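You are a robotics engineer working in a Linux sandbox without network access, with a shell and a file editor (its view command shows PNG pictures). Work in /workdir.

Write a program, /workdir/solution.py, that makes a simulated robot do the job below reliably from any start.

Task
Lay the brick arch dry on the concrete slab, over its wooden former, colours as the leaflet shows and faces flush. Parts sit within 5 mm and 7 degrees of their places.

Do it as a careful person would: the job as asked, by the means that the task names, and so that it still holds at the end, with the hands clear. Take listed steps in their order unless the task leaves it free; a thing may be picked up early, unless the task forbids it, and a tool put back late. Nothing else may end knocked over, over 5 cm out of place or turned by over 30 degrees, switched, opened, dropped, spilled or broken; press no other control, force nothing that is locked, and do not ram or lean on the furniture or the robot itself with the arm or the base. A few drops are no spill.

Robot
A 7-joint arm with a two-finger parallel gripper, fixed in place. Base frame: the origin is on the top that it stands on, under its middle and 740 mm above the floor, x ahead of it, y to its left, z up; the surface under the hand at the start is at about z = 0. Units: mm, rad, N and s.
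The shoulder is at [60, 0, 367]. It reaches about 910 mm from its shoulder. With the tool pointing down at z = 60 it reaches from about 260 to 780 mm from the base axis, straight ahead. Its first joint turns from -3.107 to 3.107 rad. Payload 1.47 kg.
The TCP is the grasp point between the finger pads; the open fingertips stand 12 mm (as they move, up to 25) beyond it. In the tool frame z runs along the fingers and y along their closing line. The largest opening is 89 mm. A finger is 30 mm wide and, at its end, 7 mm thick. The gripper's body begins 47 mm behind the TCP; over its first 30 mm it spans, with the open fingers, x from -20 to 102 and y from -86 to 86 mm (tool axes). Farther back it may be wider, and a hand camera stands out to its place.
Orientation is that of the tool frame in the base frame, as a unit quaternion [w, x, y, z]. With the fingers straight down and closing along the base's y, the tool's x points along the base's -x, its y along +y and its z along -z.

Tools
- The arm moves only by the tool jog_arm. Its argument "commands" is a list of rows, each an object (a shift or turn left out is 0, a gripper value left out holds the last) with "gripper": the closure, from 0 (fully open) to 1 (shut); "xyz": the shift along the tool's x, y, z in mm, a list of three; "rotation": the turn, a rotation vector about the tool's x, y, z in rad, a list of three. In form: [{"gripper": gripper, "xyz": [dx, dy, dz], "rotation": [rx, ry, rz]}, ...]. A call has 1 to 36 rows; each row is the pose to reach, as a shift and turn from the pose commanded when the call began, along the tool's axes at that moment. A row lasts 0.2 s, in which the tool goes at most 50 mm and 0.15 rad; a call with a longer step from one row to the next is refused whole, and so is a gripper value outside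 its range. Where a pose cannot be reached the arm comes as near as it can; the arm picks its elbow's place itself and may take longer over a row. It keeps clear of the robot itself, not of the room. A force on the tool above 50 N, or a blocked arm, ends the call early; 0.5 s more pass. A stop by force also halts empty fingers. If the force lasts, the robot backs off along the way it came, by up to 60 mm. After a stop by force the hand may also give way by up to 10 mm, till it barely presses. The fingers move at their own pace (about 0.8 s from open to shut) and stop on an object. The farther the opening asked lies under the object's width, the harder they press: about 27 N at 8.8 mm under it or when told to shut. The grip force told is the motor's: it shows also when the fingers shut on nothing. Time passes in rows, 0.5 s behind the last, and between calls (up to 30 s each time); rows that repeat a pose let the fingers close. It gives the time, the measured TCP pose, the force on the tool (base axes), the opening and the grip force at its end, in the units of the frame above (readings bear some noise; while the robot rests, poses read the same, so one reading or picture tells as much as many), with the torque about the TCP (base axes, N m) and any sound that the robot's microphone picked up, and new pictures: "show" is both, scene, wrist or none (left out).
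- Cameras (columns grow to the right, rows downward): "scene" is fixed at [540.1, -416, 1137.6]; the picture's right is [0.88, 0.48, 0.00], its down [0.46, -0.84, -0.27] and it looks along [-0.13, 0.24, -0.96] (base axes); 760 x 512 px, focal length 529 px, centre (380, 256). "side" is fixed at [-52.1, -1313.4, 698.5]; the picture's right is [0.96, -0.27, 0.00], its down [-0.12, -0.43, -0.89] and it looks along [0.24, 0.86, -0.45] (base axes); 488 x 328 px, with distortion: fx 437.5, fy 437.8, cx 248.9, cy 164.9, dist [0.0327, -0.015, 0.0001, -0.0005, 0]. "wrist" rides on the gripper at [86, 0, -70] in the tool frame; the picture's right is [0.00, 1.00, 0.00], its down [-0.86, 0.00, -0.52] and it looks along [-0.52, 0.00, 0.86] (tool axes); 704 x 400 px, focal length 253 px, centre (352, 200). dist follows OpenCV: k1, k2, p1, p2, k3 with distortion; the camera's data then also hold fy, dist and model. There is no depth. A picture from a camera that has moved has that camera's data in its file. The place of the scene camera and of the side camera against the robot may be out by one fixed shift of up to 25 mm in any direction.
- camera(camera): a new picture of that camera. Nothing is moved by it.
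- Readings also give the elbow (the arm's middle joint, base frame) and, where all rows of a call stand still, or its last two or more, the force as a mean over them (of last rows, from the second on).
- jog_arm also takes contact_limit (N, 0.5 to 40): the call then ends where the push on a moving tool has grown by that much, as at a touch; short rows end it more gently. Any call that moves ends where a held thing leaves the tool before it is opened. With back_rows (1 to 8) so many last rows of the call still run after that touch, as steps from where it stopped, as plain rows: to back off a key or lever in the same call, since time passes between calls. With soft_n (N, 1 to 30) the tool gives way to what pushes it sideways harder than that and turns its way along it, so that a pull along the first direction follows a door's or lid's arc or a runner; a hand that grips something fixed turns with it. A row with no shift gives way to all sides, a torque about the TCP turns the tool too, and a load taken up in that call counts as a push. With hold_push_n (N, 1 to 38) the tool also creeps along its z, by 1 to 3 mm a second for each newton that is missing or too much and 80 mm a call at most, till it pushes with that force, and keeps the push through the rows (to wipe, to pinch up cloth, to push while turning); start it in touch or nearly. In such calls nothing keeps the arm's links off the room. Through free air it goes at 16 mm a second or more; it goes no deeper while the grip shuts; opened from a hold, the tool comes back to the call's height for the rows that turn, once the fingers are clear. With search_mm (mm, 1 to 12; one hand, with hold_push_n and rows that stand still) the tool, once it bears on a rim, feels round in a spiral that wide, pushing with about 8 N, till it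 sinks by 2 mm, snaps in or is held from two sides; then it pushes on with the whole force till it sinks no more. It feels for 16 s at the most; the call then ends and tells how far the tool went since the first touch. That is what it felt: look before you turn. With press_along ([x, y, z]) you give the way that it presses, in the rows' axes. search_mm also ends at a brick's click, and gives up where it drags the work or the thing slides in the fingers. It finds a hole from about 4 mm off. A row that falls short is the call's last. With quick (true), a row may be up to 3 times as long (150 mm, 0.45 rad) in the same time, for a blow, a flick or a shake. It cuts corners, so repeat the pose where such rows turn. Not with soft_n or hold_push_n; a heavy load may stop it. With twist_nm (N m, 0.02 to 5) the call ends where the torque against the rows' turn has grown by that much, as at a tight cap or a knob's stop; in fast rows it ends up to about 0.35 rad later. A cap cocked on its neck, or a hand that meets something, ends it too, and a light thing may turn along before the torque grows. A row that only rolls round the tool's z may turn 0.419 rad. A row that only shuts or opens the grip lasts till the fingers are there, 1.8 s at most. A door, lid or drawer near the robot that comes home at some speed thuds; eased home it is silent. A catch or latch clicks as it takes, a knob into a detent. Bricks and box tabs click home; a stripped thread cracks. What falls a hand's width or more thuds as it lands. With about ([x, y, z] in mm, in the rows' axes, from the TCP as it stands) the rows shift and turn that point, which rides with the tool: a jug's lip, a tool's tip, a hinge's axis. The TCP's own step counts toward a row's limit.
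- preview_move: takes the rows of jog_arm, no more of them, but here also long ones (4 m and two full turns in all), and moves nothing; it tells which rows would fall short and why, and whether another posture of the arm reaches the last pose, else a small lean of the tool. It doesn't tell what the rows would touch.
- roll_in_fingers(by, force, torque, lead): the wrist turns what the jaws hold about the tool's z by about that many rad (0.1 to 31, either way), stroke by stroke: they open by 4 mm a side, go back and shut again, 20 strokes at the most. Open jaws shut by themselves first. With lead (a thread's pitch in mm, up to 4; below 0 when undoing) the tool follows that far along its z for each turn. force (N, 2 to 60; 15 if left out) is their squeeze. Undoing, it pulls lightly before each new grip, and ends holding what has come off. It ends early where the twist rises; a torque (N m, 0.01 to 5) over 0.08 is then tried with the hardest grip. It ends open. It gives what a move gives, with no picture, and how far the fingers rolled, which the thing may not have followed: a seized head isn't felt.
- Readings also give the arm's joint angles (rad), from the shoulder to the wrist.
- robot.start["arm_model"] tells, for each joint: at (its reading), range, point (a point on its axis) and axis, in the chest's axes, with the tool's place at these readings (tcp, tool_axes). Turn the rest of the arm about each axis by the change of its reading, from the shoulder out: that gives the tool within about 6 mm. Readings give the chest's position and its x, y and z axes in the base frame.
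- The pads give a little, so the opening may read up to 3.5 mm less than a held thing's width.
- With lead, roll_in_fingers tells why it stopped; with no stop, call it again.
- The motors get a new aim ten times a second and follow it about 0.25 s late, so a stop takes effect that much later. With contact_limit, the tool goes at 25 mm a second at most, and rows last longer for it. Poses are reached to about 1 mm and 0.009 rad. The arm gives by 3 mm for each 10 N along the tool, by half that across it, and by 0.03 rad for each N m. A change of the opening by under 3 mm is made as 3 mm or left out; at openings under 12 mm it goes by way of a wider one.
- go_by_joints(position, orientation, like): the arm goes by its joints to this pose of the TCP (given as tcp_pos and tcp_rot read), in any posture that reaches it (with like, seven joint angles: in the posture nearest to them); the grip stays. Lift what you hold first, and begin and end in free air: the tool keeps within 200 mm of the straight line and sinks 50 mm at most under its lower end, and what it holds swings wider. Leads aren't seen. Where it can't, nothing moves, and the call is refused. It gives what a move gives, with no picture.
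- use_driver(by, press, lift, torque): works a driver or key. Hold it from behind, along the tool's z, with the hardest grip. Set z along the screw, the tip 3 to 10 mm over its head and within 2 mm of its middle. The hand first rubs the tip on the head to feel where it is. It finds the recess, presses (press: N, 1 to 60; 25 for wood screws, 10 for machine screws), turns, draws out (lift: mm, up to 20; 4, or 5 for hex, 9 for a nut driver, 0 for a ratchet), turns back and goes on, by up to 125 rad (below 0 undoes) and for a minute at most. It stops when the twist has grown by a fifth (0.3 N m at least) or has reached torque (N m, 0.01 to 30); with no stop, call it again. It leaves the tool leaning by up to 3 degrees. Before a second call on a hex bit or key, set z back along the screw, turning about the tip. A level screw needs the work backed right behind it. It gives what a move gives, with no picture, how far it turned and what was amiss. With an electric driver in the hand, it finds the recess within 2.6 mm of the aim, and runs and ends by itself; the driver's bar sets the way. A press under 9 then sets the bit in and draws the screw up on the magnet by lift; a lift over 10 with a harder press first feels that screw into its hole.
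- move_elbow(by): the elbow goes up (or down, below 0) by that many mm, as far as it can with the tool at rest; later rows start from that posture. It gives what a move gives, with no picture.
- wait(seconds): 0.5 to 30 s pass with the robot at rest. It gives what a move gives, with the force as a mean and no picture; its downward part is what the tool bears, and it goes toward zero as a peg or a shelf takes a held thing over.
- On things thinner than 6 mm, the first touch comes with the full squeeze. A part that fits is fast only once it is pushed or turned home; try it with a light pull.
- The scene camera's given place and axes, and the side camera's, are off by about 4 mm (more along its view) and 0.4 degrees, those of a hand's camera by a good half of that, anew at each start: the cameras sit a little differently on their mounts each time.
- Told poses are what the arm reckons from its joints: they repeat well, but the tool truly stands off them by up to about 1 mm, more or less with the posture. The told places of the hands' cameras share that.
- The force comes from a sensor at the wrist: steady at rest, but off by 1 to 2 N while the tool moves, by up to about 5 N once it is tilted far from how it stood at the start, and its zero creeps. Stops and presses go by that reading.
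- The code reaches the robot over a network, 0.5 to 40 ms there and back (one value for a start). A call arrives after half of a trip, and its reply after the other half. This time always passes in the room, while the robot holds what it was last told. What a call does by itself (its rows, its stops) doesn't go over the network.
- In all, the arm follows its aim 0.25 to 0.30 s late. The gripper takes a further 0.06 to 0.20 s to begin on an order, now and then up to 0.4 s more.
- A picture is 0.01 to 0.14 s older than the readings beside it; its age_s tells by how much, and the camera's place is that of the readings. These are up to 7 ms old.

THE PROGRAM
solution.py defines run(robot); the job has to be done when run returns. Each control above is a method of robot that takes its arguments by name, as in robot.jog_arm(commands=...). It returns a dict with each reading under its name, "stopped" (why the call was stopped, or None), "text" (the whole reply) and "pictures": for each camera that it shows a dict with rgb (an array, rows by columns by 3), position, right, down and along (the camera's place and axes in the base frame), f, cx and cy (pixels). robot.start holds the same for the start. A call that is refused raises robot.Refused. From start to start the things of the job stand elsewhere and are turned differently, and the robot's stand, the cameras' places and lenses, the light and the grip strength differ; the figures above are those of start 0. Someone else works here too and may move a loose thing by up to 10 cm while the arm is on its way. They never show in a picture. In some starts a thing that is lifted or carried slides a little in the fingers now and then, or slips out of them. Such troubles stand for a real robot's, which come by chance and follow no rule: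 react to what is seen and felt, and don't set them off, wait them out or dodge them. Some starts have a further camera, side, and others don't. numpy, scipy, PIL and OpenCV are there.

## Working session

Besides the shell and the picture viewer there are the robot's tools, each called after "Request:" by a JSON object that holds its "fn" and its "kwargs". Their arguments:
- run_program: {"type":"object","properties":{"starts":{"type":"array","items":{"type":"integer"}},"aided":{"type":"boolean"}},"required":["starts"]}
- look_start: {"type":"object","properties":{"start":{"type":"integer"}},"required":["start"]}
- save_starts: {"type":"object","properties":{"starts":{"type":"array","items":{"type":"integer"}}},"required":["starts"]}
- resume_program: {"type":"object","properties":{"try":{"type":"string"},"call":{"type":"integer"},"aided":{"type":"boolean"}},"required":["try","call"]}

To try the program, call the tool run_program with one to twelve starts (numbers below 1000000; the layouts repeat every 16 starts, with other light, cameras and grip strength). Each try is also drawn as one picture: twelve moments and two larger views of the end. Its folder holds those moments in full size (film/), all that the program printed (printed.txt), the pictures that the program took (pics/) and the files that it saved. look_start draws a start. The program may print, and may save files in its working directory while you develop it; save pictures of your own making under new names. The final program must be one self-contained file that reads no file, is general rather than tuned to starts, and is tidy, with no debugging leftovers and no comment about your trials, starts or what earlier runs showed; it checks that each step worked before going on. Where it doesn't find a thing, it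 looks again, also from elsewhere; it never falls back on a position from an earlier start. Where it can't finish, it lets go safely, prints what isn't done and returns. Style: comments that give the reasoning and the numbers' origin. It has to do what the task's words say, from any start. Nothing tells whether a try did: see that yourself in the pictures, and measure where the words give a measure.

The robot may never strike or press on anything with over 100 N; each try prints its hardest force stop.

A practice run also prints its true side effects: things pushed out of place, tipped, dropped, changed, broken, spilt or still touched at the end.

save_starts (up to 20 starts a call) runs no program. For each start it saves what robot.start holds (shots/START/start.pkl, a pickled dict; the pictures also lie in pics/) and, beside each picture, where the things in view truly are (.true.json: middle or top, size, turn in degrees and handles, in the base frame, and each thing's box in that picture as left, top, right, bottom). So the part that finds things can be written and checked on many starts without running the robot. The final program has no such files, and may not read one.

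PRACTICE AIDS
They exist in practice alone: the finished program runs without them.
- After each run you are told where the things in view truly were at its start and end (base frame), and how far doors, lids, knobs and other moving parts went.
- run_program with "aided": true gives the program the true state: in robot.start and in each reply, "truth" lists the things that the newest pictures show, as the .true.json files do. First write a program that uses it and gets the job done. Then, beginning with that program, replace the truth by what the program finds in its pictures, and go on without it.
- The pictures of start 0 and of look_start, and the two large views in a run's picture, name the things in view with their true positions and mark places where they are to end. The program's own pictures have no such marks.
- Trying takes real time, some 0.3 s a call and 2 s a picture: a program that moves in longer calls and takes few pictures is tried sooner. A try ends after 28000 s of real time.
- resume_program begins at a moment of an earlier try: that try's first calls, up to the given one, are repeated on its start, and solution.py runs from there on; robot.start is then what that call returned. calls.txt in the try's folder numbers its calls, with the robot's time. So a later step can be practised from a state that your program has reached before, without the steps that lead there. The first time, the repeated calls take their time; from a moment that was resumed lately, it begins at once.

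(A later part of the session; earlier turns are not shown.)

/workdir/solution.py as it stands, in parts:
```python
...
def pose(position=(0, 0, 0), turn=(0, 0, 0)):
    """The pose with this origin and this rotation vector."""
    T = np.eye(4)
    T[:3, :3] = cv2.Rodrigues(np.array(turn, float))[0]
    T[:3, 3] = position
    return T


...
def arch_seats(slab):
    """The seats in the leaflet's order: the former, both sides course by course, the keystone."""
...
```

Request:
{"fn": "run_program", "kwargs": {"starts": [1713,1714,1715,1716,1717,1718,1719,1720,1721,1722,1723,1724]}}

```text
start 1713: the program ran to its end; ended at 683 s after 510 calls; force stops 0; side effects: none; picture: runs/045_start1713/film.png
truly, at the start (base frame, mm): wooden former middle [197.0, -271.0, 87.0], turned 84.0 degrees; red straight brick middle [510.0, 138.0, 15.0], turned -74.0 degrees; red straight brick middle [419.0, 160.0, 15.0], turned -62.0 degrees; beige straight brick middle [458.0, 23.0, 15.0], turned 64.0 degrees; beige straight brick middle [477.0, 393.0, 15.0], turned -82.0 degrees; red straight brick middle [462.0, -167.0, 15.0], turned -68.0 degrees; red straight brick middle [438.0, 256.0, 15.0], turned -33.0 degrees; beige wedge brick middle [315.0, -133.0, 20.0], turned 85.0 degrees; beige wedge brick middle [299.0, 403.0, 20.0], turned 73.0 degrees; red wedge brick middle [302.0, -262.0, 20.0], turned 106.0 degrees; red wedge brick middle [297.0, 510.0, 20.0], turned 57.0 degrees; beige wedge brick middle [476.0, -291.0, 33.0], turned -60.0 degrees; beige wedge brick middle [393.0, 477.0, 33.0], turned 148.0 degrees; red wedge brick middle [197.0, 511.0, 33.0], turned 25.0 degrees; red wedge brick middle [177.0, 424.0, 33.0], turned 84.0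 degrees; grey keystone middle [170.0, 337.0, 42.0], turned 73.0 degrees
truly, at the end (base frame, mm): wooden former middle [305.0, 110.0, 109.0], turned -90.0 degrees; red straight brick middle [305.0, -11.0, 97.0], turned 90.0 degrees; red straight brick middle [305.0, 232.0, 37.0], turned 90.0 degrees; beige straight brick middle [306.0, -11.0, 67.0], turned -90.0 degrees; beige straight brick middle [305.0, 233.0, 67.0], turned 90.0 degrees; red straight brick middle [306.0, -10.0, 37.0], turned 90.0 degrees; red straight brick middle [305.0, 232.0, 97.0], turned 90.0 degrees; beige wedge brick middle [305.0, -7.0, 132.0], turned 90.0 degrees; beige wedge brick middle [305.0, 228.0, 132.0], turned 90.0 degrees; red wedge brick middle [306.0, 8.0, 170.0], turned 90.0 degrees; red wedge brick middle [305.0, 213.0, 170.0], turned 90.0 degrees; beige wedge brick middle [305.0, 34.0, 202.0], turned 90.0 degrees; beige wedge brick middle [306.0, 187.0, 202.0], turned -90.0 degrees; red wedge brick middle [305.0, 151.0, 222.0], turned 90.0 degrees; red wedge brick middle [306.0, 70.0, 223.0], turned 90.0 degrees; grey keystone middle [306.0, 111.0, 239.0], turned -90.0 degrees
The red straight brick is no longer where it was on the table.
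The grey keystone is no longer where it was on the table.
The arch is laid.

start 1714: the program ran to its end; ended at 675 s after 503 calls; force stops 0; side effects: none; picture: runs/045_start1714/film.png
truly, at the start (base frame, mm): wooden former middle [75.0, -212.0, 87.0], turned -24.0 degrees; red straight brick middle [490.0, 121.0, 15.0], turned -125.0 degrees; red straight brick middle [487.0, 217.0, 15.0], turned -83.0 degrees; beige straight brick middle [491.0, 18.0, 15.0], turned 9.0 degrees; beige straight brick middle [449.0, 325.0, 15.0], turned 105.0 degrees; red straight brick middle [410.0, -100.0, 15.0], turned 153.0 degrees; red straight brick middle [423.0, 420.0, 15.0], turned 108.0 degrees; beige wedge brick middle [220.0, -115.0, 20.0], turned 79.0 degrees; beige wedge brick middle [272.0, 406.0, 20.0], turned 110.0 degrees; red wedge brick middle [320.0, -173.0, 20.0], turned 76.0 degrees; red wedge brick middle [269.0, 534.0, 20.0], turned 58.0 degrees; beige wedge brick middle [402.0, -215.0, 33.0], turned 90.0 degrees; beige wedge brick middle [392.0, 228.0, 33.0], turned -23.0 degrees; red wedge brick middle [177.0, 350.0, 33.0], turned -165.0 degrees; red wedge brick middle [268.0, 714.0, 33.0], turned -152.0 degrees; grey keystone middle [440.0, 601.0, 42.0], turned 54.0 degrees
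truly, at the end (base frame, mm): wooden former middle [305.0, 159.0, 109.0], turned -90.0 degrees; red straight brick middle [304.0, 40.0, 37.0], turned 90.0 degrees; red straight brick middle [304.0, 280.0, 97.0], turned 90.0 degrees; beige straight brick middle [305.0, 38.0, 67.0], turned -90.0 degrees; beige straight brick middle [306.0, 282.0, 67.0], turned 90.0 degrees; red straight brick middle [305.0, 39.0, 97.0], turned 90.0 degrees; red straight brick middle [305.0, 282.0, 37.0], turned 90.0 degrees; beige wedge brick middle [305.0, 83.0, 202.0], turned 90.0 degrees; beige wedge brick middle [304.0, 277.0, 132.0], turned 90.0 degrees; red wedge brick middle [305.0, 57.0, 171.0], turned 90.0 degrees; red wedge brick middle [305.0, 262.0, 170.0], turned 90.0 degrees; beige wedge brick middle [304.0, 43.0, 132.0], turned -90.0 degrees; beige wedge brick middle [304.0, 236.0, 202.0], turned -90.0 degrees; red wedge brick middle [305.0, 201.0, 222.0], turned -90.0 degrees; red wedge brick middle [305.0, 120.0, 223.0], turned 90.0 degrees; grey keystone middle [305.0, 161.0, 239.0], turned 90.0 degrees
The arch is laid.

start 1715: the program ran to its end; ended at 707 s after 507 calls; force stops 0; side effects: none; picture: runs/045_start1715/film.png
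truly, at the start (base frame, mm): wooden former middle [163.0, -195.0, 87.0], turned 40.0 degrees; red straight brick middle [445.0, -152.0, 15.0], turned -48.0 degrees; red straight brick middle [509.0, -49.0, 15.0], turned -141.0 degrees; beige straight brick middle [433.0, -270.0, 15.0], turned 156.0 degrees; beige straight brick middle [650.0, 54.0, 15.0], turned 151.0 degrees; red straight brick middle [298.0, -279.0, 15.0], turned -135.0 degrees; red straight brick middle [615.0, -103.0, 15.0], turned 47.0 degrees; beige wedge brick middle [258.0, -204.0, 20.0], turned 43.0 degrees; beige wedge brick middle [564.0, 215.0, 20.0], turned 78.0 degrees; red wedge brick middle [201.0, -329.0, 20.0], turned 30.0 degrees; red wedge brick middle [674.0, 260.0, 20.0], turned 37.0 degrees; beige wedge brick middle [280.0, -409.0, 33.0], turned -19.0 degrees; beige wedge brick middle [797.0, 203.0, 33.0], turned 48.0 degrees; red wedge brick middle [330.0, 119.0, 33.0], turned -55.0 degrees; red wedge brick middle [384.0, 195.0, 33.0], turned 142.0 degrees; grey keystone middle [793.0, 87.0, 42.0], turned -114.0 degrees
truly, at the end (base frame, mm): wooden former middle [436.0, 4.0, 109.0], turned -135.0 degrees; red straight brick middle [350.0, -82.0, 37.0], turned -135.0 degrees; red straight brick middle [349.0, -83.0, 97.0], turned -135.0 degrees; beige straight brick middle [349.0, -83.0, 67.0], turned 45.0 degrees; beige straight brick middle [521.0, 89.0, 67.0], turned -135.0 degrees; red straight brick middle [521.0, 89.0, 97.0], turned -135.0 degrees; red straight brick middle [521.0, 89.0, 37.0], turned -135.0 degrees; beige wedge brick middle [352.0, -80.0, 132.0], turned 45.0 degrees; beige wedge brick middle [519.0, 86.0, 132.0], turned 45.0 degrees; red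 wedge brick middle [363.0, -69.0, 170.0], turned 45.0 degrees; red wedge brick middle [508.0, 76.0, 170.0], turned 45.0 degrees; beige wedge brick middle [381.0, -50.0, 202.0], turned 45.0 degrees; beige wedge brick middle [490.0, 57.0, 202.0], turned 45.0 degrees; red wedge brick middle [465.0, 33.0, 223.0], turned 45.0 degrees; red wedge brick middle [406.0, -25.0, 222.0], turned -135.0 degrees; grey keystone middle [436.0, 4.0, 239.0], turned 45.0 degrees
A grasp has come to nothing.
The red straight brick is no longer where it was on the table.
The arch is laid.

start 1716: the program ran to its end; ended at 843 s after 622 calls; force stops 0; side effects: none; picture: runs/045_start1716/film.png
truly, at the start (base frame, mm): wooden former middle [211.0, -198.0, 50.0], turned 43.0 degrees; red straight brick middle [575.0, -74.0, 15.0], turned 51.0 degrees; red straight brick middle [430.0, -204.0, 15.0], turned 103.0 degrees; beige straight brick middle [312.0, 63.0, 15.0], turned 44.0 degrees; beige straight brick middle [697.0, -11.0, 15.0], turned 131.0 degrees; red straight brick middle [196.0, -366.0, 15.0], turned -148.0 degrees; red straight brick middle [758.0, 70.0, 15.0], turned -2.0 degrees; beige wedge brick middle [304.0, -231.0, 20.0], turned 57.0 degrees; beige wedge brick middle [587.0, 222.0, 20.0], turned 50.0 degrees; red wedge brick middle [143.0, -305.0, 20.0], turned 48.0 degrees; red wedge brick middle [688.0, 334.0, 20.0], turned 60.0 degrees; beige wedge brick middle [260.0, -446.0, 33.0], turned 172.0 degrees; beige wedge brick middle [695.0, 149.0, 33.0], turned 12.0 degrees; red wedge brick middle [529.0, 305.0, 33.0], turned -148.0 degrees; red wedge brick middle [318.0, 177.0, 33.0], turned 176.0 degrees; grey keystone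 middle [696.0, 467.0, 42.0], turned -47.0 degrees
truly, at the end (base frame, mm): wooden former middle [434.0, 3.0, 109.0], turned 45.0 degrees; red straight brick middle [521.0, 89.0, 97.0], turned 45.0 degrees; red straight brick middle [349.0, -83.0, 37.0], turned 45.0 degrees; beige straight brick middle [349.0, -82.0, 67.0], turned -134.0 degrees; beige straight brick middle [522.0, 89.0, 67.0], turned -135.0 degrees; red straight brick middle [348.0, -83.0, 97.0], turned -135.0 degrees; red straight brick middle [521.0, 90.0, 37.0], turned -135.0 degrees; beige wedge brick middle [352.0, -79.0, 132.0], turned 45.0 degrees; beige wedge brick middle [518.0, 87.0, 132.0], turned 45.0 degrees; red wedge brick middle [362.0, -70.0, 171.0], turned 45.0 degrees; red wedge brick middle [406.0, -27.0, 223.0], turned -135.0 degrees; beige wedge brick middle [381.0, -51.0, 202.0], turned -135.0 degrees; beige wedge brick middle [488.0, 58.0, 201.0], turned -135.0 degrees; red wedge brick middle [464.0, 32.0, 222.0], turned 45.0 degrees; red wedge brick middle [507.0, 76.0, 170.0], turned -135.0 degrees; grey keystone middle [435.0, 2.0, 239.0], turned 45.0 degrees
The red straight brick has slipped out of the fingers.
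The beige wedge brick has slipped out of the fingers.
The arch is laid.

start 1717: the program ran to its end; ended at 784 s after 589 calls; force stops 0; side effects: none; picture: runs/045_start1717/film.png
truly, at the start (base frame, mm): wooden former middle [67.0, -205.0, 87.0], turned 38.0 degrees; red straight brick middle [703.0, -6.0, 15.0], turned 172.0 degrees; red straight brick middle [370.0, -282.0, 15.0], turned 53.0 degrees; beige straight brick middle [509.0, -174.0, 15.0], turned -111.0 degrees; beige straight brick middle [593.0, -97.0, 15.0], turned 159.0 degrees; red straight brick middle [278.0, -383.0, 15.0], turned 179.0 degrees; red straight brick middle [351.0, 104.0, 15.0], turned 83.0 degrees; beige wedge brick middle [195.0, -249.0, 20.0], turned 37.0 degrees; beige wedge brick middle [521.0, 124.0, 20.0], turned 15.0 degrees; red wedge brick middle [77.0, -346.0, 20.0], turned 80.0 degrees; red wedge brick middle [608.0, 243.0, 20.0], turned 72.0 degrees; beige wedge brick middle [196.0, -465.0, 33.0], turned 109.0 degrees; beige wedge brick middle [802.0, 172.0, 33.0], turned 89.0 degrees; red wedge brick middle [762.0, 320.0, 33.0], turned 113.0 degrees; red wedge brick middle [682.0, 106.0, 33.0], turned -48.0 degrees; grey keystone middle [566.0, 18.0, 42.0], turned 151.0 degrees
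truly, at the end (base frame, mm): wooden former middle [364.0, -68.0, 109.0], turned -135.0 degrees; red straight brick middle [450.0, 18.0, 97.0], turned -135.0 degrees; red straight brick middle [280.0, -153.0, 37.0], turned 44.0 degrees; beige straight brick middle [278.0, -153.0, 67.0], turned -135.0 degrees; beige straight brick middle [452.0, 18.0, 67.0], turned -135.0 degrees; red straight brick middle [278.0, -153.0, 97.0], turned -135.0 degrees; red straight brick middle [451.0, 19.0, 37.0], turned 45.0 degrees; beige wedge brick middle [448.0, 16.0, 132.0], turned -135.0 degrees; beige wedge brick middle [419.0, -14.0, 201.0], turned 45.0 degrees; red wedge brick middle [292.0, -141.0, 171.0], turned 45.0 degrees; red wedge brick middle [437.0, 5.0, 170.0], turned 45.0 degrees; beige wedge brick middle [282.0, -150.0, 132.0], turned 45.0 degrees; beige wedge brick middle [311.0, -122.0, 202.0], turned 45.0 degrees; red wedge brick middle [336.0, -97.0, 223.0], turned -135.0 degrees; red wedge brick middle [393.0, -39.0, 222.0], turned -135.0 degrees; grey keystone middle [364.0, -69.0, 239.0], turned 45.0 degrees
The beige wedge brick has slipped out of the fingers.
The arch is laid.

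start 1718: the program ran to its end; ended at 876 s after 659 calls; force stops 0; side effects: none; picture: runs/045_start1718/film.png
truly, at the start (base frame, mm): wooden former middle [151.0, -215.0, 87.0], turned 73.0 degrees; red straight brick middle [450.0, 85.0, 15.0], turned -147.0 degrees; red straight brick middle [416.0, 173.0, 15.0], turned -12.0 degrees; beige straight brick middle [421.0, -10.0, 15.0], turned -169.0 degrees; beige straight brick middle [487.0, 276.0, 15.0], turned 98.0 degrees; red straight brick middle [424.0, -169.0, 15.0], turned 104.0 degrees; red straight brick middle [327.0, 589.0, 15.0], turned -74.0 degrees; beige wedge brick middle [285.0, -134.0, 20.0], turned 84.0 degrees; beige wedge brick middle [300.0, 378.0, 20.0], turned 53.0 degrees; red wedge brick middle [316.0, -242.0, 20.0], turned 71.0 degrees; red wedge brick middle [299.0, 487.0, 20.0], turned 97.0 degrees; beige wedge brick middle [463.0, -291.0, 33.0], turned 132.0 degrees; beige wedge brick middle [449.0, 382.0, 33.0], turned -76.0 degrees; red wedge brick middle [458.0, 523.0, 33.0], turned 5.0 degrees; red wedge brick middle [211.0, 484.0, 33.0], turned -69.0 degrees; grey keystone middle [172.0, 632.0, 42.0], turned -32.0 degrees
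truly, at the end (base frame, mm): wooden former middle [305.0, 110.0, 109.0], turned 90.0 degrees; red straight brick middle [305.0, -12.0, 97.0], turned 90.0 degrees; red straight brick middle [306.0, 231.0, 37.0], turned 90.0 degrees; beige straight brick middle [305.0, -10.0, 67.0], turned -90.0 degrees; beige straight brick middle [306.0, 232.0, 67.0], turned -90.0 degrees; red straight brick middle [305.0, -11.0, 37.0], turned -89.0 degrees; red straight brick middle [306.0, 232.0, 97.0], turned -90.0 degrees; beige wedge brick middle [306.0, -7.0, 132.0], turned 90.0 degrees; beige wedge brick middle [306.0, 228.0, 132.0], turned 90.0 degrees; red wedge brick middle [307.0, 8.0, 170.0], turned 90.0 degrees; red wedge brick middle [305.0, 69.0, 222.0], turned -90.0 degrees; beige wedge brick middle [306.0, 34.0, 202.0], turned 90.0 degrees; beige wedge brick middle [307.0, 187.0, 201.0], turned 90.0 degrees; red wedge brick middle [305.0, 149.0, 223.0], turned -90.0 degrees; red wedge brick middle [306.0, 214.0, 171.0], turned 90.0 degrees; grey keystone middle [306.0, 109.0, 239.0], turned -90.0 degrees
The red straight brick has slipped out of the fingers.
The beige wedge brick has slipped out of the fingers.
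The beige wedge brick has slipped out of the fingers.
The red wedge brick has slipped out of the fingers.
The red wedge brick has slipped out of the fingers.
The grey keystone has slipped out of the fingers.
The arch is laid.

start 1719: the program ran to its end; ended at 830 s after 606 calls; force stops 0; side effects: none; picture: runs/045_start1719/film.png
truly, at the start (base frame, mm): wooden former middle [194.0, -248.0, 87.0], turned -73.0 degrees; red straight brick middle [204.0, 213.0, 15.0], turned -166.0 degrees; red straight brick middle [103.0, 252.0, 15.0], turned -167.0 degrees; beige straight brick middle [436.0, 147.0, 15.0], turned -103.0 degrees; beige straight brick middle [423.0, 616.0, 15.0], turned 26.0 degrees; red straight brick middle [477.0, -47.0, 15.0], turned 173.0 degrees; red straight brick middle [205.0, 458.0, 15.0], turned -69.0 degrees; beige wedge brick middle [257.0, -60.0, 20.0], turned 106.0 degrees; beige wedge brick middle [435.0, 388.0, 20.0], turned 69.0 degrees; red wedge brick middle [416.0, -200.0, 20.0], turned 94.0 degrees; red wedge brick middle [331.0, 578.0, 20.0], turned 91.0 degrees; beige wedge brick middle [384.0, -76.0, 33.0], turned 106.0 degrees; beige wedge brick middle [354.0, 411.0, 33.0], turned -98.0 degrees; red wedge brick middle [404.0, 490.0, 33.0], turned 86.0 degrees; red wedge brick middle [494.0, 498.0, 33.0], turned -111.0 degrees; grey keystone middle [396.0, 713.0, 42.0], turned 2.0 degrees
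truly, at the end (base frame, mm): wooden former middle [305.0, 210.0, 109.0], turned 90.0 degrees; red straight brick middle [305.0, 89.0, 97.0], turned 90.0 degrees; red straight brick middle [306.0, 88.0, 37.0], turned 90.0 degrees; beige straight brick middle [305.0, 88.0, 67.0], turned -90.0 degrees; beige straight brick middle [305.0, 331.0, 67.0], turned -90.0 degrees; red straight brick middle [306.0, 331.0, 97.0], turned -90.0 degrees; red straight brick middle [305.0, 331.0, 37.0], turned -90.0 degrees; beige wedge brick middle [305.0, 93.0, 132.0], turned 90.0 degrees; beige wedge brick middle [305.0, 286.0, 202.0], turned 90.0 degrees; red wedge brick middle [305.0, 107.0, 171.0], turned 90.0 degrees; red wedge brick middle [305.0, 312.0, 171.0], turned 90.0 degrees; beige wedge brick middle [306.0, 133.0, 202.0], turned -90.0 degrees; beige wedge brick middle [305.0, 327.0, 132.0], turned 90.0 degrees; red wedge brick middle [305.0, 170.0, 223.0], turned 90.0 degrees; red wedge brick middle [306.0, 251.0, 223.0], turned -90.0 degrees; grey keystone middle [305.0, 210.0, 239.0], turned 90.0 degrees
The arch is laid.

start 1720: the program ran to its end; ended at 753 s after 557 calls; force stops 0; side effects: none; picture: runs/045_start1720/film.png
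truly, at the start (base frame, mm): wooden former middle [216.0, -206.0, 87.0], turned -92.0 degrees; red straight brick middle [471.0, 183.0, 15.0], turned 99.0 degrees; red straight brick middle [453.0, 332.0, 15.0], turned 78.0 degrees; beige straight brick middle [420.0, 34.0, 15.0], turned 173.0 degrees; beige straight brick middle [506.0, 685.0, 15.0], turned 96.0 degrees; red straight brick middle [452.0, -105.0, 15.0], turned 129.0 degrees; red straight brick middle [210.0, 472.0, 15.0], turned 21.0 degrees; beige wedge brick middle [206.0, 33.0, 20.0], turned 84.0 degrees; beige wedge brick middle [349.0, 489.0, 20.0], turned 54.0 degrees; red wedge brick middle [322.0, -122.0, 20.0], turned 102.0 degrees; red wedge brick middle [373.0, 608.0, 20.0], turned 92.0 degrees; beige wedge brick middle [392.0, 114.0, 33.0], turned 21.0 degrees; beige wedge brick middle [454.0, 502.0, 33.0], turned -123.0 degrees; red wedge brick middle [154.0, 265.0, 33.0], turned 78.0 degrees; red wedge brick middle [412.0, 726.0, 33.0], turned -172.0 degrees; grey keystone middle [213.0, 615.0, 42.0], turned 98.0 degrees
truly, at the end (base frame, mm): wooden former middle [305.0, 211.0, 109.0], turned -90.0 degrees; red straight brick middle [306.0, 90.0, 37.0], turned -90.0 degrees; red straight brick middle [305.0, 331.0, 37.0], turned -90.0 degrees; beige straight brick middle [305.0, 89.0, 67.0], turned 90.0 degrees; beige straight brick middle [305.0, 332.0, 67.0], turned -90.0 degrees; red straight brick middle [305.0, 88.0, 97.0], turned 89.0 degrees; red straight brick middle [305.0, 332.0, 97.0], turned 90.0 degrees; beige wedge brick middle [306.0, 92.0, 132.0], turned 90.0 degrees; beige wedge brick middle [306.0, 328.0, 132.0], turned 90.0 degrees; red wedge brick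 middle [306.0, 107.0, 170.0], turned 90.0 degrees; red wedge brick middle [305.0, 314.0, 171.0], turned 90.0 degrees; beige wedge brick middle [306.0, 134.0, 201.0], turned 90.0 degrees; beige wedge brick middle [306.0, 287.0, 202.0], turned -90.0 degrees; red wedge brick middle [306.0, 252.0, 222.0], turned -90.0 degrees; red wedge brick middle [306.0, 170.0, 223.0], turned -90.0 degrees; grey keystone middle [306.0, 212.0, 239.0], turned 90.0 degrees
The arch is laid.

start 1721: the program ran to its end; ended at 750 s after 569 calls; force stops 0; side effects: none; picture: runs/045_start1721/film.png
truly, at the start (base frame, mm): wooden former middle [110.0, -314.0, 87.0], turned 90.0 degrees; red straight brick middle [437.0, 66.0, 15.0], turned -85.0 degrees; red straight brick middle [441.0, 183.0, 15.0], turned -20.0 degrees; beige straight brick middle [442.0, -33.0, 15.0], turned -21.0 degrees; beige straight brick middle [382.0, 435.0, 15.0], turned 54.0 degrees; red straight brick middle [425.0, -164.0, 15.0], turned 128.0 degrees; red straight brick middle [475.0, 426.0, 15.0], turned 3.0 degrees; beige wedge brick middle [340.0, -138.0, 20.0], turned 89.0 degrees; beige wedge brick middle [392.0, 319.0, 20.0], turned 60.0 degrees; red wedge brick middle [210.0, -308.0, 20.0], turned 94.0 degrees; red wedge brick middle [368.0, 541.0, 20.0], turned 97.0 degrees; beige wedge brick middle [517.0, -163.0, 33.0], turned -77.0 degrees; beige wedge brick middle [449.0, 628.0, 33.0], turned -73.0 degrees; red wedge brick middle [229.0, 553.0, 33.0], turned -130.0 degrees; red wedge brick middle [189.0, 353.0, 33.0], turned -36.0 degrees; grey keystone middle [246.0, 458.0, 42.0], turned 151.0 degrees
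truly, at the end (base frame, mm): wooden former middle [305.0, 110.0, 109.0], turned -90.0 degrees; red straight brick middle [306.0, -11.0, 37.0], turned -90.0 degrees; red straight brick middle [305.0, 233.0, 37.0], turned 90.0 degrees; beige straight brick middle [306.0, -12.0, 67.0], turned -90.0 degrees; beige straight brick middle [306.0, 231.0, 67.0], turned 90.0 degrees; red straight brick middle [306.0, -12.0, 97.0], turned -90.0 degrees; red straight brick middle [306.0, 232.0, 97.0], turned -90.0 degrees; beige wedge brick middle [306.0, -7.0, 132.0], turned 90.0 degrees; beige wedge brick middle [306.0, 228.0, 132.0], turned 90.0 degrees; red wedge brick middle [306.0, 7.0, 171.0], turned 90.0 degrees; red wedge brick middle [306.0, 212.0, 170.0], turned 90.0 degrees; beige wedge brick middle [306.0, 33.0, 202.0], turned 90.0 degrees; beige wedge brick middle [305.0, 186.0, 202.0], turned -90.0 degrees; red wedge brick middle [306.0, 69.0, 223.0], turned -90.0 degrees; red wedge brick middle [305.0, 151.0, 222.0], turned 90.0 degrees; grey keystone middle [306.0, 109.0, 239.0], turned -90.0 degrees
The red straight brick has slipped out of the fingers.
The red wedge brick has slipped out of the fingers.
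The arch is laid.

start 1722: the program ran to its end; ended at 754 s after 561 calls; force stops 0; side effects: none; picture: runs/045_start1722/film.png
truly, at the start (base frame, mm): wooden former middle [84.0, -223.0, 87.0], turned 38.0 degrees; red straight brick middle [395.0, -181.0, 15.0], turned 108.0 degrees; red straight brick middle [357.0, 86.0, 15.0], turned 131.0 degrees; beige straight brick middle [541.0, -123.0, 15.0], turned 127.0 degrees; beige straight brick middle [350.0, -328.0, 15.0], turned 174.0 degrees; red straight brick middle [199.0, -397.0, 15.0], turned 168.0 degrees; red straight brick middle [668.0, -35.0, 15.0], turned -16.0 degrees; beige wedge brick middle [219.0, -279.0, 20.0], turned 32.0 degrees; beige wedge brick middle [489.0, 197.0, 20.0], turned 61.0 degrees; red wedge brick middle [113.0, -351.0, 20.0], turned 65.0 degrees; red wedge brick middle [722.0, 147.0, 20.0], turned 30.0 degrees; beige wedge brick middle [156.0, -505.0, 33.0], turned 162.0 degrees; beige wedge brick middle [794.0, 96.0, 33.0], turned -171.0 degrees; red wedge brick middle [554.0, 99.0, 33.0], turned -158.0 degrees; red wedge brick middle [567.0, 288.0, 33.0], turned 68.0 degrees; grey keystone middle [710.0, 257.0, 42.0], turned -53.0 degrees
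truly, at the end (base frame, mm): wooden former middle [363.0, -67.0, 109.0], turned -135.0 degrees; red straight brick middle [279.0, -153.0, 37.0], turned 44.0 degrees; red straight brick middle [450.0, 19.0, 37.0], turned 45.0 degrees; beige straight brick middle [450.0, 19.0, 67.0], turned -135.0 degrees; beige straight brick middle [278.0, -153.0, 67.0], turned 45.0 degrees; red straight brick middle [278.0, -153.0, 97.0], turned -135.0 degrees; red straight brick middle [450.0, 19.0, 97.0], turned 45.0 degrees; beige wedge brick middle [282.0, -150.0, 132.0], turned 45.0 degrees; beige wedge brick middle [447.0, 16.0, 132.0], turned 45.0 degrees; red wedge brick middle [291.0, -140.0, 171.0], turned 45.0 degrees; red wedge brick middle [393.0, -38.0, 222.0], turned 45.0 degrees; beige wedge brick middle [309.0, -121.0, 202.0], turned -135.0 degrees; beige wedge brick middle [418.0, -13.0, 202.0], turned -135.0 degrees; red wedge brick middle [436.0, 6.0, 170.0], turned 45.0 degrees; red wedge brick middle [336.0, -95.0, 223.0], turned 45.0 degrees; grey keystone middle [365.0, -66.0, 239.0], turned -135.0 degrees
The red wedge brick has slipped out of the fingers.
The arch is laid.

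start 1723: the program ran to its end; ended at 659 s after 486 calls; force stops 0; side effects: none; picture: runs/045_start1723/film.png
truly, at the start (base frame, mm): wooden former middle [222.0, -183.0, 87.0], turned -81.0 degrees; red straight brick middle [513.0, 408.0, 15.0], turned 77.0 degrees; red straight brick middle [443.0, 237.0, 15.0], turned 169.0 degrees; beige straight brick middle [494.0, -197.0, 15.0], turned -64.0 degrees; beige straight brick middle [401.0, 366.0, 15.0], turned 179.0 degrees; red straight brick middle [399.0, -67.0, 15.0], turned 15.0 degrees; red straight brick middle [486.0, 535.0, 15.0], turned -135.0 degrees; beige wedge brick middle [308.0, -66.0, 20.0], turned 82.0 degrees; beige wedge brick middle [380.0, 494.0, 20.0], turned 75.0 degrees; red wedge brick middle [351.0, -167.0, 20.0], turned 68.0 degrees; red wedge brick middle [323.0, 630.0, 20.0], turned 56.0 degrees; beige wedge brick middle [518.0, -32.0, 33.0], turned 13.0 degrees; beige wedge brick middle [249.0, 464.0, 33.0], turned 70.0 degrees; red wedge brick middle [150.0, 485.0, 33.0], turned 57.0 degrees; red wedge brick middle [205.0, 687.0, 33.0], turned -68.0 degrees; grey keystone middle [153.0, 269.0, 42.0], turned 128.0 degrees
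truly, at the end (base frame, mm): wooden former middle [305.0, 211.0, 109.0], turned -90.0 degrees; red straight brick middle [306.0, 89.0, 97.0], turned -90.0 degrees; red straight brick middle [306.0, 332.0, 37.0], turned -90.0 degrees; beige straight brick middle [305.0, 89.0, 67.0], turned -90.0 degrees; beige straight brick middle [305.0, 332.0, 67.0], turned -90.0 degrees; red straight brick middle [305.0, 88.0, 37.0], turned 90.0 degrees; red straight brick middle [306.0, 332.0, 97.0], turned -90.0 degrees; beige wedge brick middle [306.0, 93.0, 132.0], turned 90.0 degrees; beige wedge brick middle [305.0, 328.0, 132.0], turned 90.0 degrees; red wedge brick middle [306.0, 108.0, 170.0], turned 90.0 degrees; red wedge brick middle [305.0, 314.0, 170.0], turned 90.0 degrees; beige wedge brick middle [305.0, 134.0, 202.0], turned -90.0 degrees; beige wedge brick middle [305.0, 287.0, 201.0], turned -90.0 degrees; red wedge brick middle [306.0, 169.0, 222.0], turned 90.0 degrees; red wedge brick middle [305.0, 252.0, 222.0], turned -90.0 degrees; grey keystone middle [305.0, 210.0, 239.0], turned -90.0 degrees
The arch is laid.

start 1724: the program ran to its end; ended at 797 s after 591 calls; force stops 0; side effects: none; picture: runs/045_start1724/film.png
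truly, at the start (base frame, mm): wooden former middle [163.0, -233.0, 87.0], turned -75.0 degrees; red straight brick middle [485.0, 44.0, 15.0], turned 78.0 degrees; red straight brick middle [469.0, 186.0, 15.0], turned -139.0 degrees; beige straight brick middle [487.0, -88.0, 15.0], turned -95.0 degrees; beige straight brick middle [439.0, 391.0, 15.0], turned 115.0 degrees; red straight brick middle [432.0, -337.0, 15.0], turned -98.0 degrees; red straight brick middle [491.0, 572.0, 15.0], turned -82.0 degrees; beige wedge brick middle [361.0, -177.0, 20.0], turned 101.0 degrees; beige wedge brick middle [268.0, 338.0, 20.0], turned 87.0 degrees; red wedge brick middle [282.0, -288.0, 20.0], turned 63.0 degrees; red wedge brick middle [354.0, 496.0, 20.0], turned 91.0 degrees; beige wedge brick middle [486.0, -195.0, 33.0], turned 40.0 degrees; beige wedge brick middle [331.0, 650.0, 33.0], turned 30.0 degrees; red wedge brick middle [172.0, 512.0, 33.0], turned -166.0 degrees; red wedge brick middle [202.0, 651.0, 33.0], turned -123.0 degrees; grey keystone middle [186.0, 379.0, 42.0], turned -27.0 degrees
truly, at the end (base frame, mm): wooden former middle [306.0, 110.0, 109.0], turned 90.0 degrees; red straight brick middle [306.0, -11.0, 37.0], turned 90.0 degrees; red straight brick middle [306.0, 231.0, 37.0], turned -90.0 degrees; beige straight brick middle [305.0, -12.0, 67.0], turned 90.0 degrees; beige straight brick middle [305.0, 231.0, 67.0], turned 90.0 degrees; red straight brick middle [306.0, 231.0, 97.0], turned -90.0 degrees; red straight brick middle [306.0, -11.0, 97.0], turned -90.0 degrees; beige wedge brick middle [305.0, 227.0, 132.0], turned -90.0 degrees; beige wedge brick middle [306.0, 34.0, 202.0], turned -90.0 degrees; red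 wedge brick middle [306.0, 8.0, 171.0], turned 90.0 degrees; red wedge brick middle [306.0, 69.0, 223.0], turned -90.0 degrees; beige wedge brick middle [306.0, -7.0, 132.0], turned -90.0 degrees; beige wedge brick middle [307.0, 186.0, 202.0], turned 90.0 degrees; red wedge brick middle [305.0, 213.0, 170.0], turned -90.0 degrees; red wedge brick middle [306.0, 151.0, 223.0], turned -90.0 degrees; grey keystone middle [306.0, 110.0, 239.0], turned 90.0 degrees
The red straight brick is no longer where it was on the table.
The red straight brick is no longer where it was on the table.
The red straight brick has slipped out of the fingers.
The arch is laid.
```

```bash
cd /workdir && cmp solution.py v/final_045.py && cmp solution.py runs/045_start1724/solution.py && echo "solution.py is the version that ran" && cat > dev/t70.py <<'EOF'
# true end positions in the order of the report: kind, colour, place and heading against the seats
import sys,numpy as np
sys.path.insert(0,'/workdir/dev'); import solnew as S
NAMES=['wooden former']+['red straight brick']*2+['beige straight brick']*2+['red straight brick']*2+(['beige wedge brick']*2+['red wedge brick']*2)*2+['grey keystone']
for line in sys.stdin:
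    head,rest=line.split(':'); start,yaw,cx,cy=head.split(); P=np.array([[float(v) for v in p.split()] for p in rest.split(';')])
    seats=S.arch_seats(S.pose([float(cx),float(cy),22],S.Z*float(yaw)*S.DEG)); G=np.array([s.T[:3,3] for s in seats]); G[0,2]=109
    D=np.linalg.norm(P[:,None,:3]-G,axis=2); k=D.argmin(1)
    print(start,'all seats' if len(set(k))==16 else 'MISSING','colours ok' if [str(seats[j]) for j in k]==NAMES else 'WRONG COLOUR','worst mm',D.min(1).max().round(1),'worst deg',abs((P[:,3]-float(yaw)+90)%180-90).max())
EOF
python3 dev/t70.py <<'EOF'
1713 90 305.7 110: 305 110 109 -90;305 -11 97 90;305 232 37 90;306 -11 67 -90;305 233 67 90;306 -10 37 90;305 232 97 90;305 -7 132 90;305 228 132 90;306 8 170 90;305 213 170 90;305 34 202 90;306 187 202 -90;305 151 222 90;306 70 223 90;306 111 239 -90
1714 90 305.7 160: 305 159 109 -90;304 40 37 90;304 280 97 90;305 38 67 -90;306 282 67 90;305 39 97 90;305 282 37 90;305 83 202 90;304 277 132 90;305 57 171 90;305 262 170 90;304 43 132 -90;304 236 202 -90;305 201 222 -90;305 120 223 90;305 161 239 90
1715 45 435.3 3.7: 436 4 109 -135;350 -82 37 -135;349 -83 97 -135;349 -83 67 45;521 89 67 -135;521 89 97 -135;521 89 37 -135;352 -80 132 45;519 86 132 45;363 -69 170 45;508 76 170 45;381 -50 202 45;490 57 202 45;465 33 223 45;406 -25 222 -135;436 4 239 45
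1716 45 435.3 3.7: 434 3 109 45;521 89 97 45;349 -83 37 45;349 -82 67 -134;522 89 67 -135;348 -83 97 -135;521 90 37 -135;352 -79 132 45;518 87 132 45;362 -70 171 45;406 -27 223 -135;381 -51 202 -135;488 58 201 -135;464 32 222 45;507 76 170 -135;435 2 239 45
1717 45 364.5 -67: 364 -68 109 -135;450 18 97 -135;280 -153 37 44;278 -153 67 -135;452 18 67 -135;278 -153 97 -135;451 19 37 45;448 16 132 -135;419 -14 201 45;292 -141 171 45;437 5 170 45;282 -150 132 45;311 -122 202 45;336 -97 223 -135;393 -39 222 -135;364 -69 239 45
1718 90 305.7 110: 305 110 109 90;305 -12 97 90;306 231 37 90;305 -10 67 -90;306 232 67 -90;305 -11 37 -89;306 232 97 -90;306 -7 132 90;306 228 132 90;307 8 170 90;305 69 222 -90;306 34 202 90;307 187 201 90;305 149 223 -90;306 214 171 90;306 109 239 -90
1719 90 305.7 210: 305 210 109 90;305 89 97 90;306 88 37 90;305 88 67 -90;305 331 67 -90;306 331 97 -90;305 331 37 -90;305 93 132 90;305 286 202 90;305 107 171 90;305 312 171 90;306 133 202 -90;305 327 132 90;305 170 223 90;306 251 223 -90;305 210 239 90
1720 90 305.7 210: 305 211 109 -90;306 90 37 -90;305 331 37 -90;305 89 67 90;305 332 67 -90;305 88 97 89;305 332 97 90;306 92 132 90;306 328 132 90;306 107 170 90;305 314 171 90;306 134 201 90;306 287 202 -90;306 252 222 -90;306 170 223 -90;306 212 239 90
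1721 90 305.7 110: 305 110 109 -90;306 -11 37 -90;305 233 37 90;306 -12 67 -90;306 231 67 90;306 -12 97 -90;306 232 97 -90;306 -7 132 90;306 228 132 90;306 7 171 90;306 212 170 90;306 33 202 90;305 186 202 -90;306 69 223 -90;305 151 222 90;306 109 239 -90
1722 45 364.5 -67: 363 -67 109 -135;279 -153 37 44;450 19 37 45;450 19 67 -135;278 -153 67 45;278 -153 97 -135;450 19 97 45;282 -150 132 45;447 16 132 45;291 -140 171 45;393 -38 222 45;309 -121 202 -135;418 -13 202 -135;436 6 170 45;336 -95 223 45;365 -66 239 -135
1723 90 305.7 210: 305 211 109 -90;306 89 97 -90;306 332 37 -90;305 89 67 -90;305 332 67 -90;305 88 37 90;306 332 97 -90;306 93 132 90;305 328 132 90;306 108 170 90;305 314 170 90;305 134 202 -90;305 287 201 -90;306 169 222 90;305 252 222 -90;305 210 239 -90
1724 90 305.7 110: 306 110 109 90;306 -11 37 90;306 231 37 -90;305 -12 67 90;305 231 67 90;306 231 97 -90;306 -11 97 -90;305 227 132 -90;306 34 202 -90;306 8 171 90;306 69 223 -90;306 -7 132 -90;307 186 202 90;305 213 170 -90;306 151 223 -90;306 110 239 90
EOF
echo slips $(cat runs/045_start*/printed.txt | grep -c slipped) in $(grep -l slipped runs/045_start*/printed.txt | wc -l) tries; echo empty grasps $(cat runs/045_start*/printed.txt | grep -c "come to nothing"); echo not-where-it-was $(cat runs/045_start*/printed.txt | grep -c "no longer"); grep -h -i -E "hardest|force" runs/045_start*/printed.txt | sort | uniq -c
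```

```text
solution.py is the version that ran
1713 all seats colours ok worst mm 2.8 worst deg 0.0
1714 all seats colours ok worst mm 1.9 worst deg 0.0
1715 all seats colours ok worst mm 2.0 worst deg 0.0
1716 all seats colours ok worst mm 2.8 worst deg 1.0
1717 all seats colours ok worst mm 2.4 worst deg 1.0
1718 all seats colours ok worst mm 2.2 worst deg 1.0
1719 all seats colours ok worst mm 1.8 worst deg 0.0
1720 all seats colours ok worst mm 2.0 worst deg 1.0
1721 all seats colours ok worst mm 2.8 worst deg 0.0
1722 all seats colours ok worst mm 1.9 worst deg 1.0
1723 all seats colours ok worst mm 2.2 worst deg 0.0
1724 all seats colours ok worst mm 1.8 worst deg 0.0
slips 13 in 6 tries
empty grasps 1
not-where-it-was 5
```

View /workdir/runs/045_start1718/film.png

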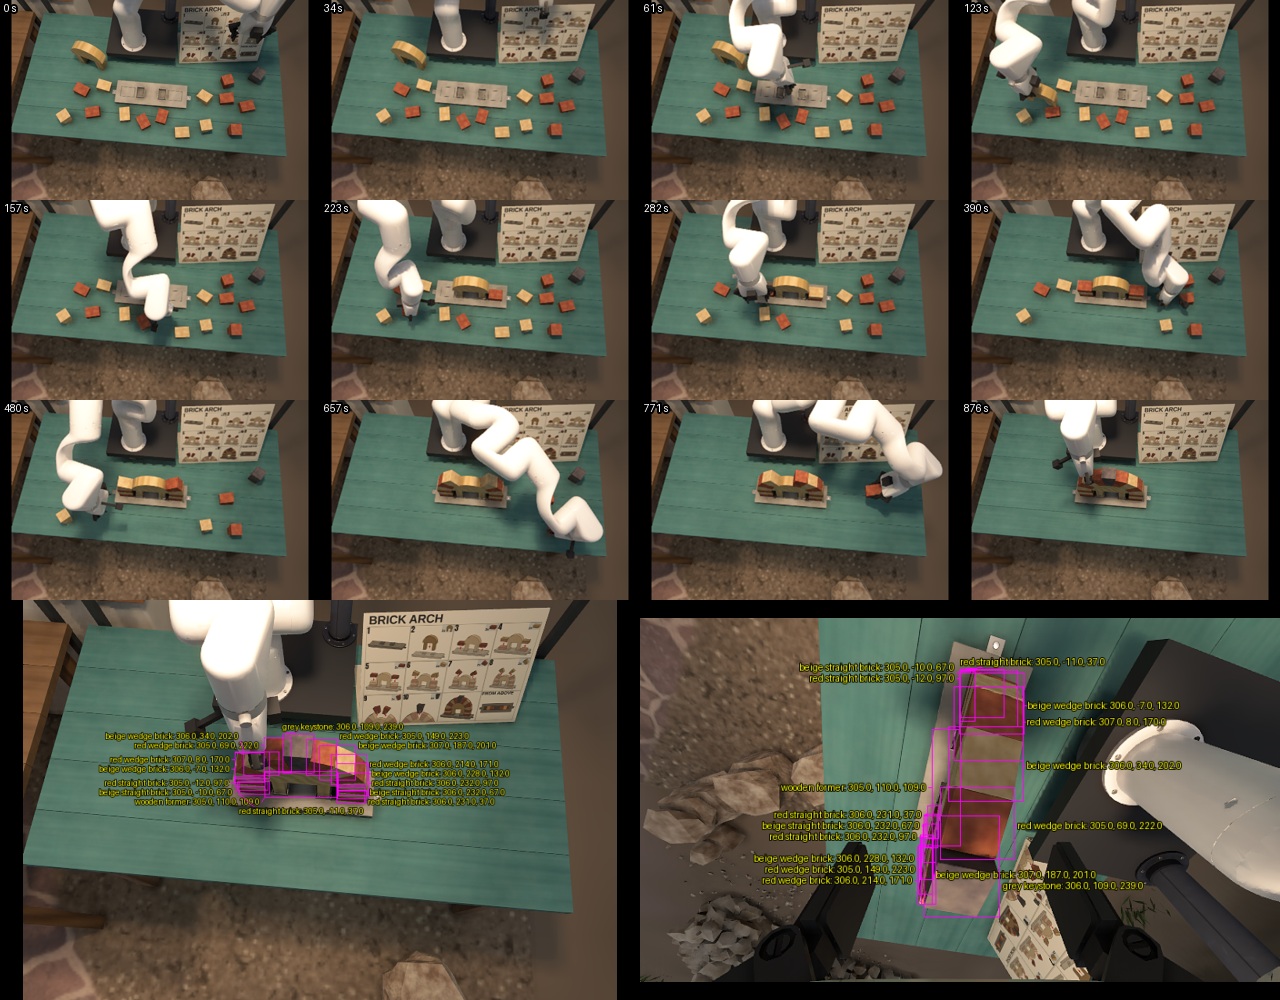

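Request:
{"fn": "run_program", "kwargs": {"starts": [1725,1726,1727,1728]}}

```text
start 1725: the program ran to its end; ended at 748 s after 533 calls; force stops 0; side effects: none; picture: runs/046_start1725/film.png
truly, at the start (base frame, mm): wooden former middle [390.0, -156.0, 87.0], turned -139.0 degrees; red straight brick middle [514.0, -156.0, 15.0], turned 127.0 degrees; red straight brick middle [412.0, 162.0, 15.0], turned 94.0 degrees; beige straight brick middle [448.0, -244.0, 15.0], turned 176.0 degrees; beige straight brick middle [613.0, -31.0, 15.0], turned 88.0 degrees; red straight brick middle [101.0, -417.0, 15.0], turned 127.0 degrees; red straight brick middle [762.0, 407.0, 15.0], turned -73.0 degrees; beige wedge brick middle [210.0, -113.0, 20.0], turned 69.0 degrees; beige wedge brick middle [641.0, 95.0, 20.0], turned 66.0 degrees; red wedge brick middle [146.0, -263.0, 20.0], turned 61.0 degrees; red wedge brick middle [705.0, 331.0, 20.0], turned 43.0 degrees; beige wedge brick middle [307.0, -340.0, 33.0], turned 79.0 degrees; beige wedge brick middle [503.0, 210.0, 33.0], turned 89.0 degrees; red wedge brick middle [533.0, 310.0, 33.0], turned 118.0 degrees; red wedge brick middle [670.0, 212.0, 33.0], turned -80.0 degrees; grey keystone middle [775.0, 199.0, 42.0], turned -136.0 degrees
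truly, at the end (base frame, mm): wooden former middle [435.0, 4.0, 109.0], turned 45.0 degrees; red straight brick middle [349.0, -83.0, 37.0], turned 45.0 degrees; red straight brick middle [348.0, -83.0, 97.0], turned -135.0 degrees; beige straight brick middle [349.0, -82.0, 67.0], turned 45.0 degrees; beige straight brick middle [521.0, 90.0, 67.0], turned 45.0 degrees; red straight brick middle [521.0, 91.0, 37.0], turned -135.0 degrees; red straight brick middle [521.0, 90.0, 97.0], turned 45.0 degrees; beige wedge brick middle [353.0, -79.0, 132.0], turned 45.0 degrees; beige wedge brick middle [518.0, 87.0, 132.0], turned 45.0 degrees; red wedge brick middle [363.0, -69.0, 171.0], turned 45.0 degrees; red wedge brick middle [508.0, 77.0, 171.0], turned 45.0 degrees; beige wedge brick middle [381.0, -50.0, 202.0], turned -135.0 degrees; beige wedge brick middle [489.0, 58.0, 202.0], turned -135.0 degrees; red wedge brick middle [465.0, 33.0, 222.0], turned -135.0 degrees; red wedge brick middle [406.0, -26.0, 222.0], turned -135.0 degrees; grey keystone middle [434.0, 3.0, 239.0], turned 46.0 degrees
The arch is laid.

start 1726: the program ran to its end; ended at 829 s after 610 calls; force stops 0; side effects: none; picture: runs/046_start1726/film.png
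truly, at the start (base frame, mm): wooden former middle [411.0, -91.0, 87.0], turned -89.0 degrees; red straight brick middle [491.0, 260.0, 15.0], turned 152.0 degrees; red straight brick middle [164.0, 251.0, 15.0], turned 170.0 degrees; beige straight brick middle [401.0, 96.0, 15.0], turned 98.0 degrees; beige straight brick middle [490.0, 140.0, 15.0], turned -63.0 degrees; red straight brick middle [463.0, -287.0, 15.0], turned 62.0 degrees; red straight brick middle [474.0, 370.0, 15.0], turned -19.0 degrees; beige wedge brick middle [263.0, -17.0, 20.0], turned 59.0 degrees; beige wedge brick middle [383.0, 433.0, 20.0], turned 73.0 degrees; red wedge brick middle [234.0, -209.0, 20.0], turned 58.0 degrees; red wedge brick middle [406.0, 618.0, 20.0], turned 89.0 degrees; beige wedge brick middle [500.0, -113.0, 33.0], turned 111.0 degrees; beige wedge brick middle [476.0, 502.0, 33.0], turned 30.0 degrees; red wedge brick middle [138.0, 344.0, 33.0], turned 21.0 degrees; red wedge brick middle [276.0, 496.0, 33.0], turned 102.0 degrees; grey keystone middle [168.0, 713.0, 42.0], turned 143.0 degrees
truly, at the end (base frame, mm): wooden former middle [305.0, 210.0, 109.0], turned -90.0 degrees; red straight brick middle [305.0, 332.0, 97.0], turned -90.0 degrees; red straight brick middle [305.0, 89.0, 97.0], turned -90.0 degrees; beige straight brick middle [306.0, 88.0, 67.0], turned -90.0 degrees; beige straight brick middle [305.0, 331.0, 67.0], turned 90.0 degrees; red straight brick middle [305.0, 89.0, 37.0], turned -90.0 degrees; red straight brick middle [305.0, 332.0, 37.0], turned 90.0 degrees; beige wedge brick middle [304.0, 93.0, 132.0], turned 90.0 degrees; beige wedge brick middle [306.0, 327.0, 132.0], turned 90.0 degrees; red wedge brick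 middle [305.0, 107.0, 171.0], turned 90.0 degrees; red wedge brick middle [305.0, 313.0, 170.0], turned 90.0 degrees; beige wedge brick middle [305.0, 134.0, 202.0], turned -90.0 degrees; beige wedge brick middle [305.0, 286.0, 202.0], turned 90.0 degrees; red wedge brick middle [306.0, 250.0, 223.0], turned 90.0 degrees; red wedge brick middle [306.0, 169.0, 222.0], turned 90.0 degrees; grey keystone middle [306.0, 210.0, 239.0], turned 90.0 degrees
A grasp has come to nothing.
The red straight brick is no longer where it was on the table.
The beige straight brick has slipped out of the fingers.
The beige wedge brick has slipped out of the fingers.
The arch is laid.

start 1727: the program ran to its end; ended at 878 s after 649 calls; force stops 0; side effects: none; picture: runs/046_start1727/film.png
truly, at the start (base frame, mm): wooden former middle [150.0, -479.0, 87.0], turned 26.0 degrees; red straight brick middle [405.0, -174.0, 15.0], turned -78.0 degrees; red straight brick middle [528.0, -161.0, 15.0], turned -82.0 degrees; beige straight brick middle [310.0, -303.0, 15.0], turned -56.0 degrees; beige straight brick middle [611.0, -32.0, 15.0], turned -2.0 degrees; red straight brick middle [273.0, -391.0, 15.0], turned 28.0 degrees; red straight brick middle [664.0, 58.0, 15.0], turned -47.0 degrees; beige wedge brick middle [136.0, -236.0, 20.0], turned 74.0 degrees; beige wedge brick middle [571.0, 128.0, 20.0], turned 27.0 degrees; red wedge brick middle [118.0, -369.0, 20.0], turned 45.0 degrees; red wedge brick middle [714.0, 170.0, 20.0], turned 73.0 degrees; beige wedge brick middle [-57.0, -287.0, 33.0], turned -75.0 degrees; beige wedge brick middle [716.0, -14.0, 33.0], turned -41.0 degrees; red wedge brick middle [474.0, 233.0, 33.0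], turned -98.0 degrees; red wedge brick middle [804.0, 145.0, 33.0], turned 47.0 degrees; grey keystone middle [616.0, 270.0, 42.0], turned 10.0 degrees
truly, at the end (base frame, mm): wooden former middle [365.0, -67.0, 109.0], turned 45.0 degrees; red straight brick middle [279.0, -154.0, 37.0], turned -135.0 degrees; red straight brick middle [451.0, 18.0, 37.0], turned 45.0 degrees; beige straight brick middle [279.0, -153.0, 67.0], turned -135.0 degrees; beige straight brick middle [450.0, 18.0, 67.0], turned 45.0 degrees; red straight brick middle [280.0, -154.0, 97.0], turned -135.0 degrees; red straight brick middle [450.0, 19.0, 97.0], turned 45.0 degrees; beige wedge brick middle [282.0, -151.0, 132.0], turned 45.0 degrees; beige wedge brick middle [447.0, 15.0, 132.0], turned 45.0 degrees; red wedge brick middle [293.0, -140.0, 170.0], turned 45.0 degrees; red wedge brick middle [336.0, -97.0, 222.0], turned -135.0 degrees; beige wedge brick middle [311.0, -122.0, 202.0], turned -135.0 degrees; beige wedge brick middle [419.0, -14.0, 202.0], turned 45.0 degrees; red wedge brick middle [437.0, 5.0, 171.0], turned 45.0 degrees; red wedge brick middle [394.0, -39.0, 223.0], turned 45.0 degrees; grey keystone middle [365.0, -68.0, 239.0], turned -135.0 degrees
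The red straight brick has slipped out of the fingers.
The red wedge brick has slipped out of the fingers.
The beige wedge brick has slipped out of the fingers.
The red wedge brick has slipped out of the fingers.
The arch is laid.

start 1728: the program ran to its end; ended at 667 s after 499 calls; force stops 0; side effects: none; picture: runs/046_start1728/film.png
truly, at the start (base frame, mm): wooden former middle [22.0, -223.0, 87.0], turned 28.0 degrees; red straight brick middle [421.0, -181.0, 15.0], turned 173.0 degrees; red straight brick middle [549.0, -134.0, 15.0], turned -86.0 degrees; beige straight brick middle [252.0, -405.0, 15.0], turned -64.0 degrees; beige straight brick middle [625.0, -41.0, 15.0], turned 117.0 degrees; red straight brick middle [145.0, -539.0, 15.0], turned 143.0 degrees; red straight brick middle [689.0, 100.0, 15.0], turned 25.0 degrees; beige wedge brick middle [286.0, -284.0, 20.0], turned 14.0 degrees; beige wedge brick middle [585.0, 115.0, 20.0], turned 42.0 degrees; red wedge brick middle [171.0, -319.0, 20.0], turned 50.0 degrees; red wedge brick middle [644.0, 210.0, 20.0], turned 34.0 degrees; beige wedge brick middle [-45.0, -370.0, 33.0], turned -78.0 degrees; beige wedge brick middle [586.0, 306.0, 33.0], turned 108.0 degrees; red wedge brick middle [339.0, 93.0, 33.0], turned 160.0 degrees; red wedge brick middle [408.0, 173.0, 33.0], turned -48.0 degrees; grey keystone middle [512.0, 153.0, 42.0], turned 148.0 degrees
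truly, at the end (base frame, mm): wooden former middle [365.0, -67.0, 109.0], turned 45.0 degrees; red straight brick middle [279.0, -153.0, 37.0], turned 45.0 degrees; red straight brick middle [451.0, 19.0, 37.0], turned 45.0 degrees; beige straight brick middle [279.0, -152.0, 67.0], turned -135.0 degrees; beige straight brick middle [450.0, 19.0, 67.0], turned 45.0 degrees; red straight brick middle [279.0, -152.0, 97.0], turned -135.0 degrees; red straight brick middle [451.0, 19.0, 97.0], turned 45.0 degrees; beige wedge brick middle [283.0, -149.0, 132.0], turned 45.0 degrees; beige wedge brick middle [448.0, 16.0, 132.0], turned 45.0 degrees; red wedge brick middle [293.0, -140.0, 171.0], turned 45.0 degrees; red wedge brick middle [438.0, 6.0, 171.0], turned 45.0 degrees; beige wedge brick middle [311.0, -121.0, 202.0], turned -135.0 degrees; beige wedge brick middle [419.0, -12.0, 202.0], turned -135.0 degrees; red wedge brick middle [394.0, -38.0, 223.0], turned -135.0 degrees; red wedge brick middle [337.0, -97.0, 223.0], turned -135.0 degrees; grey keystone middle [365.0, -66.0, 239.0], turned 45.0 degrees
The arch is laid.
```

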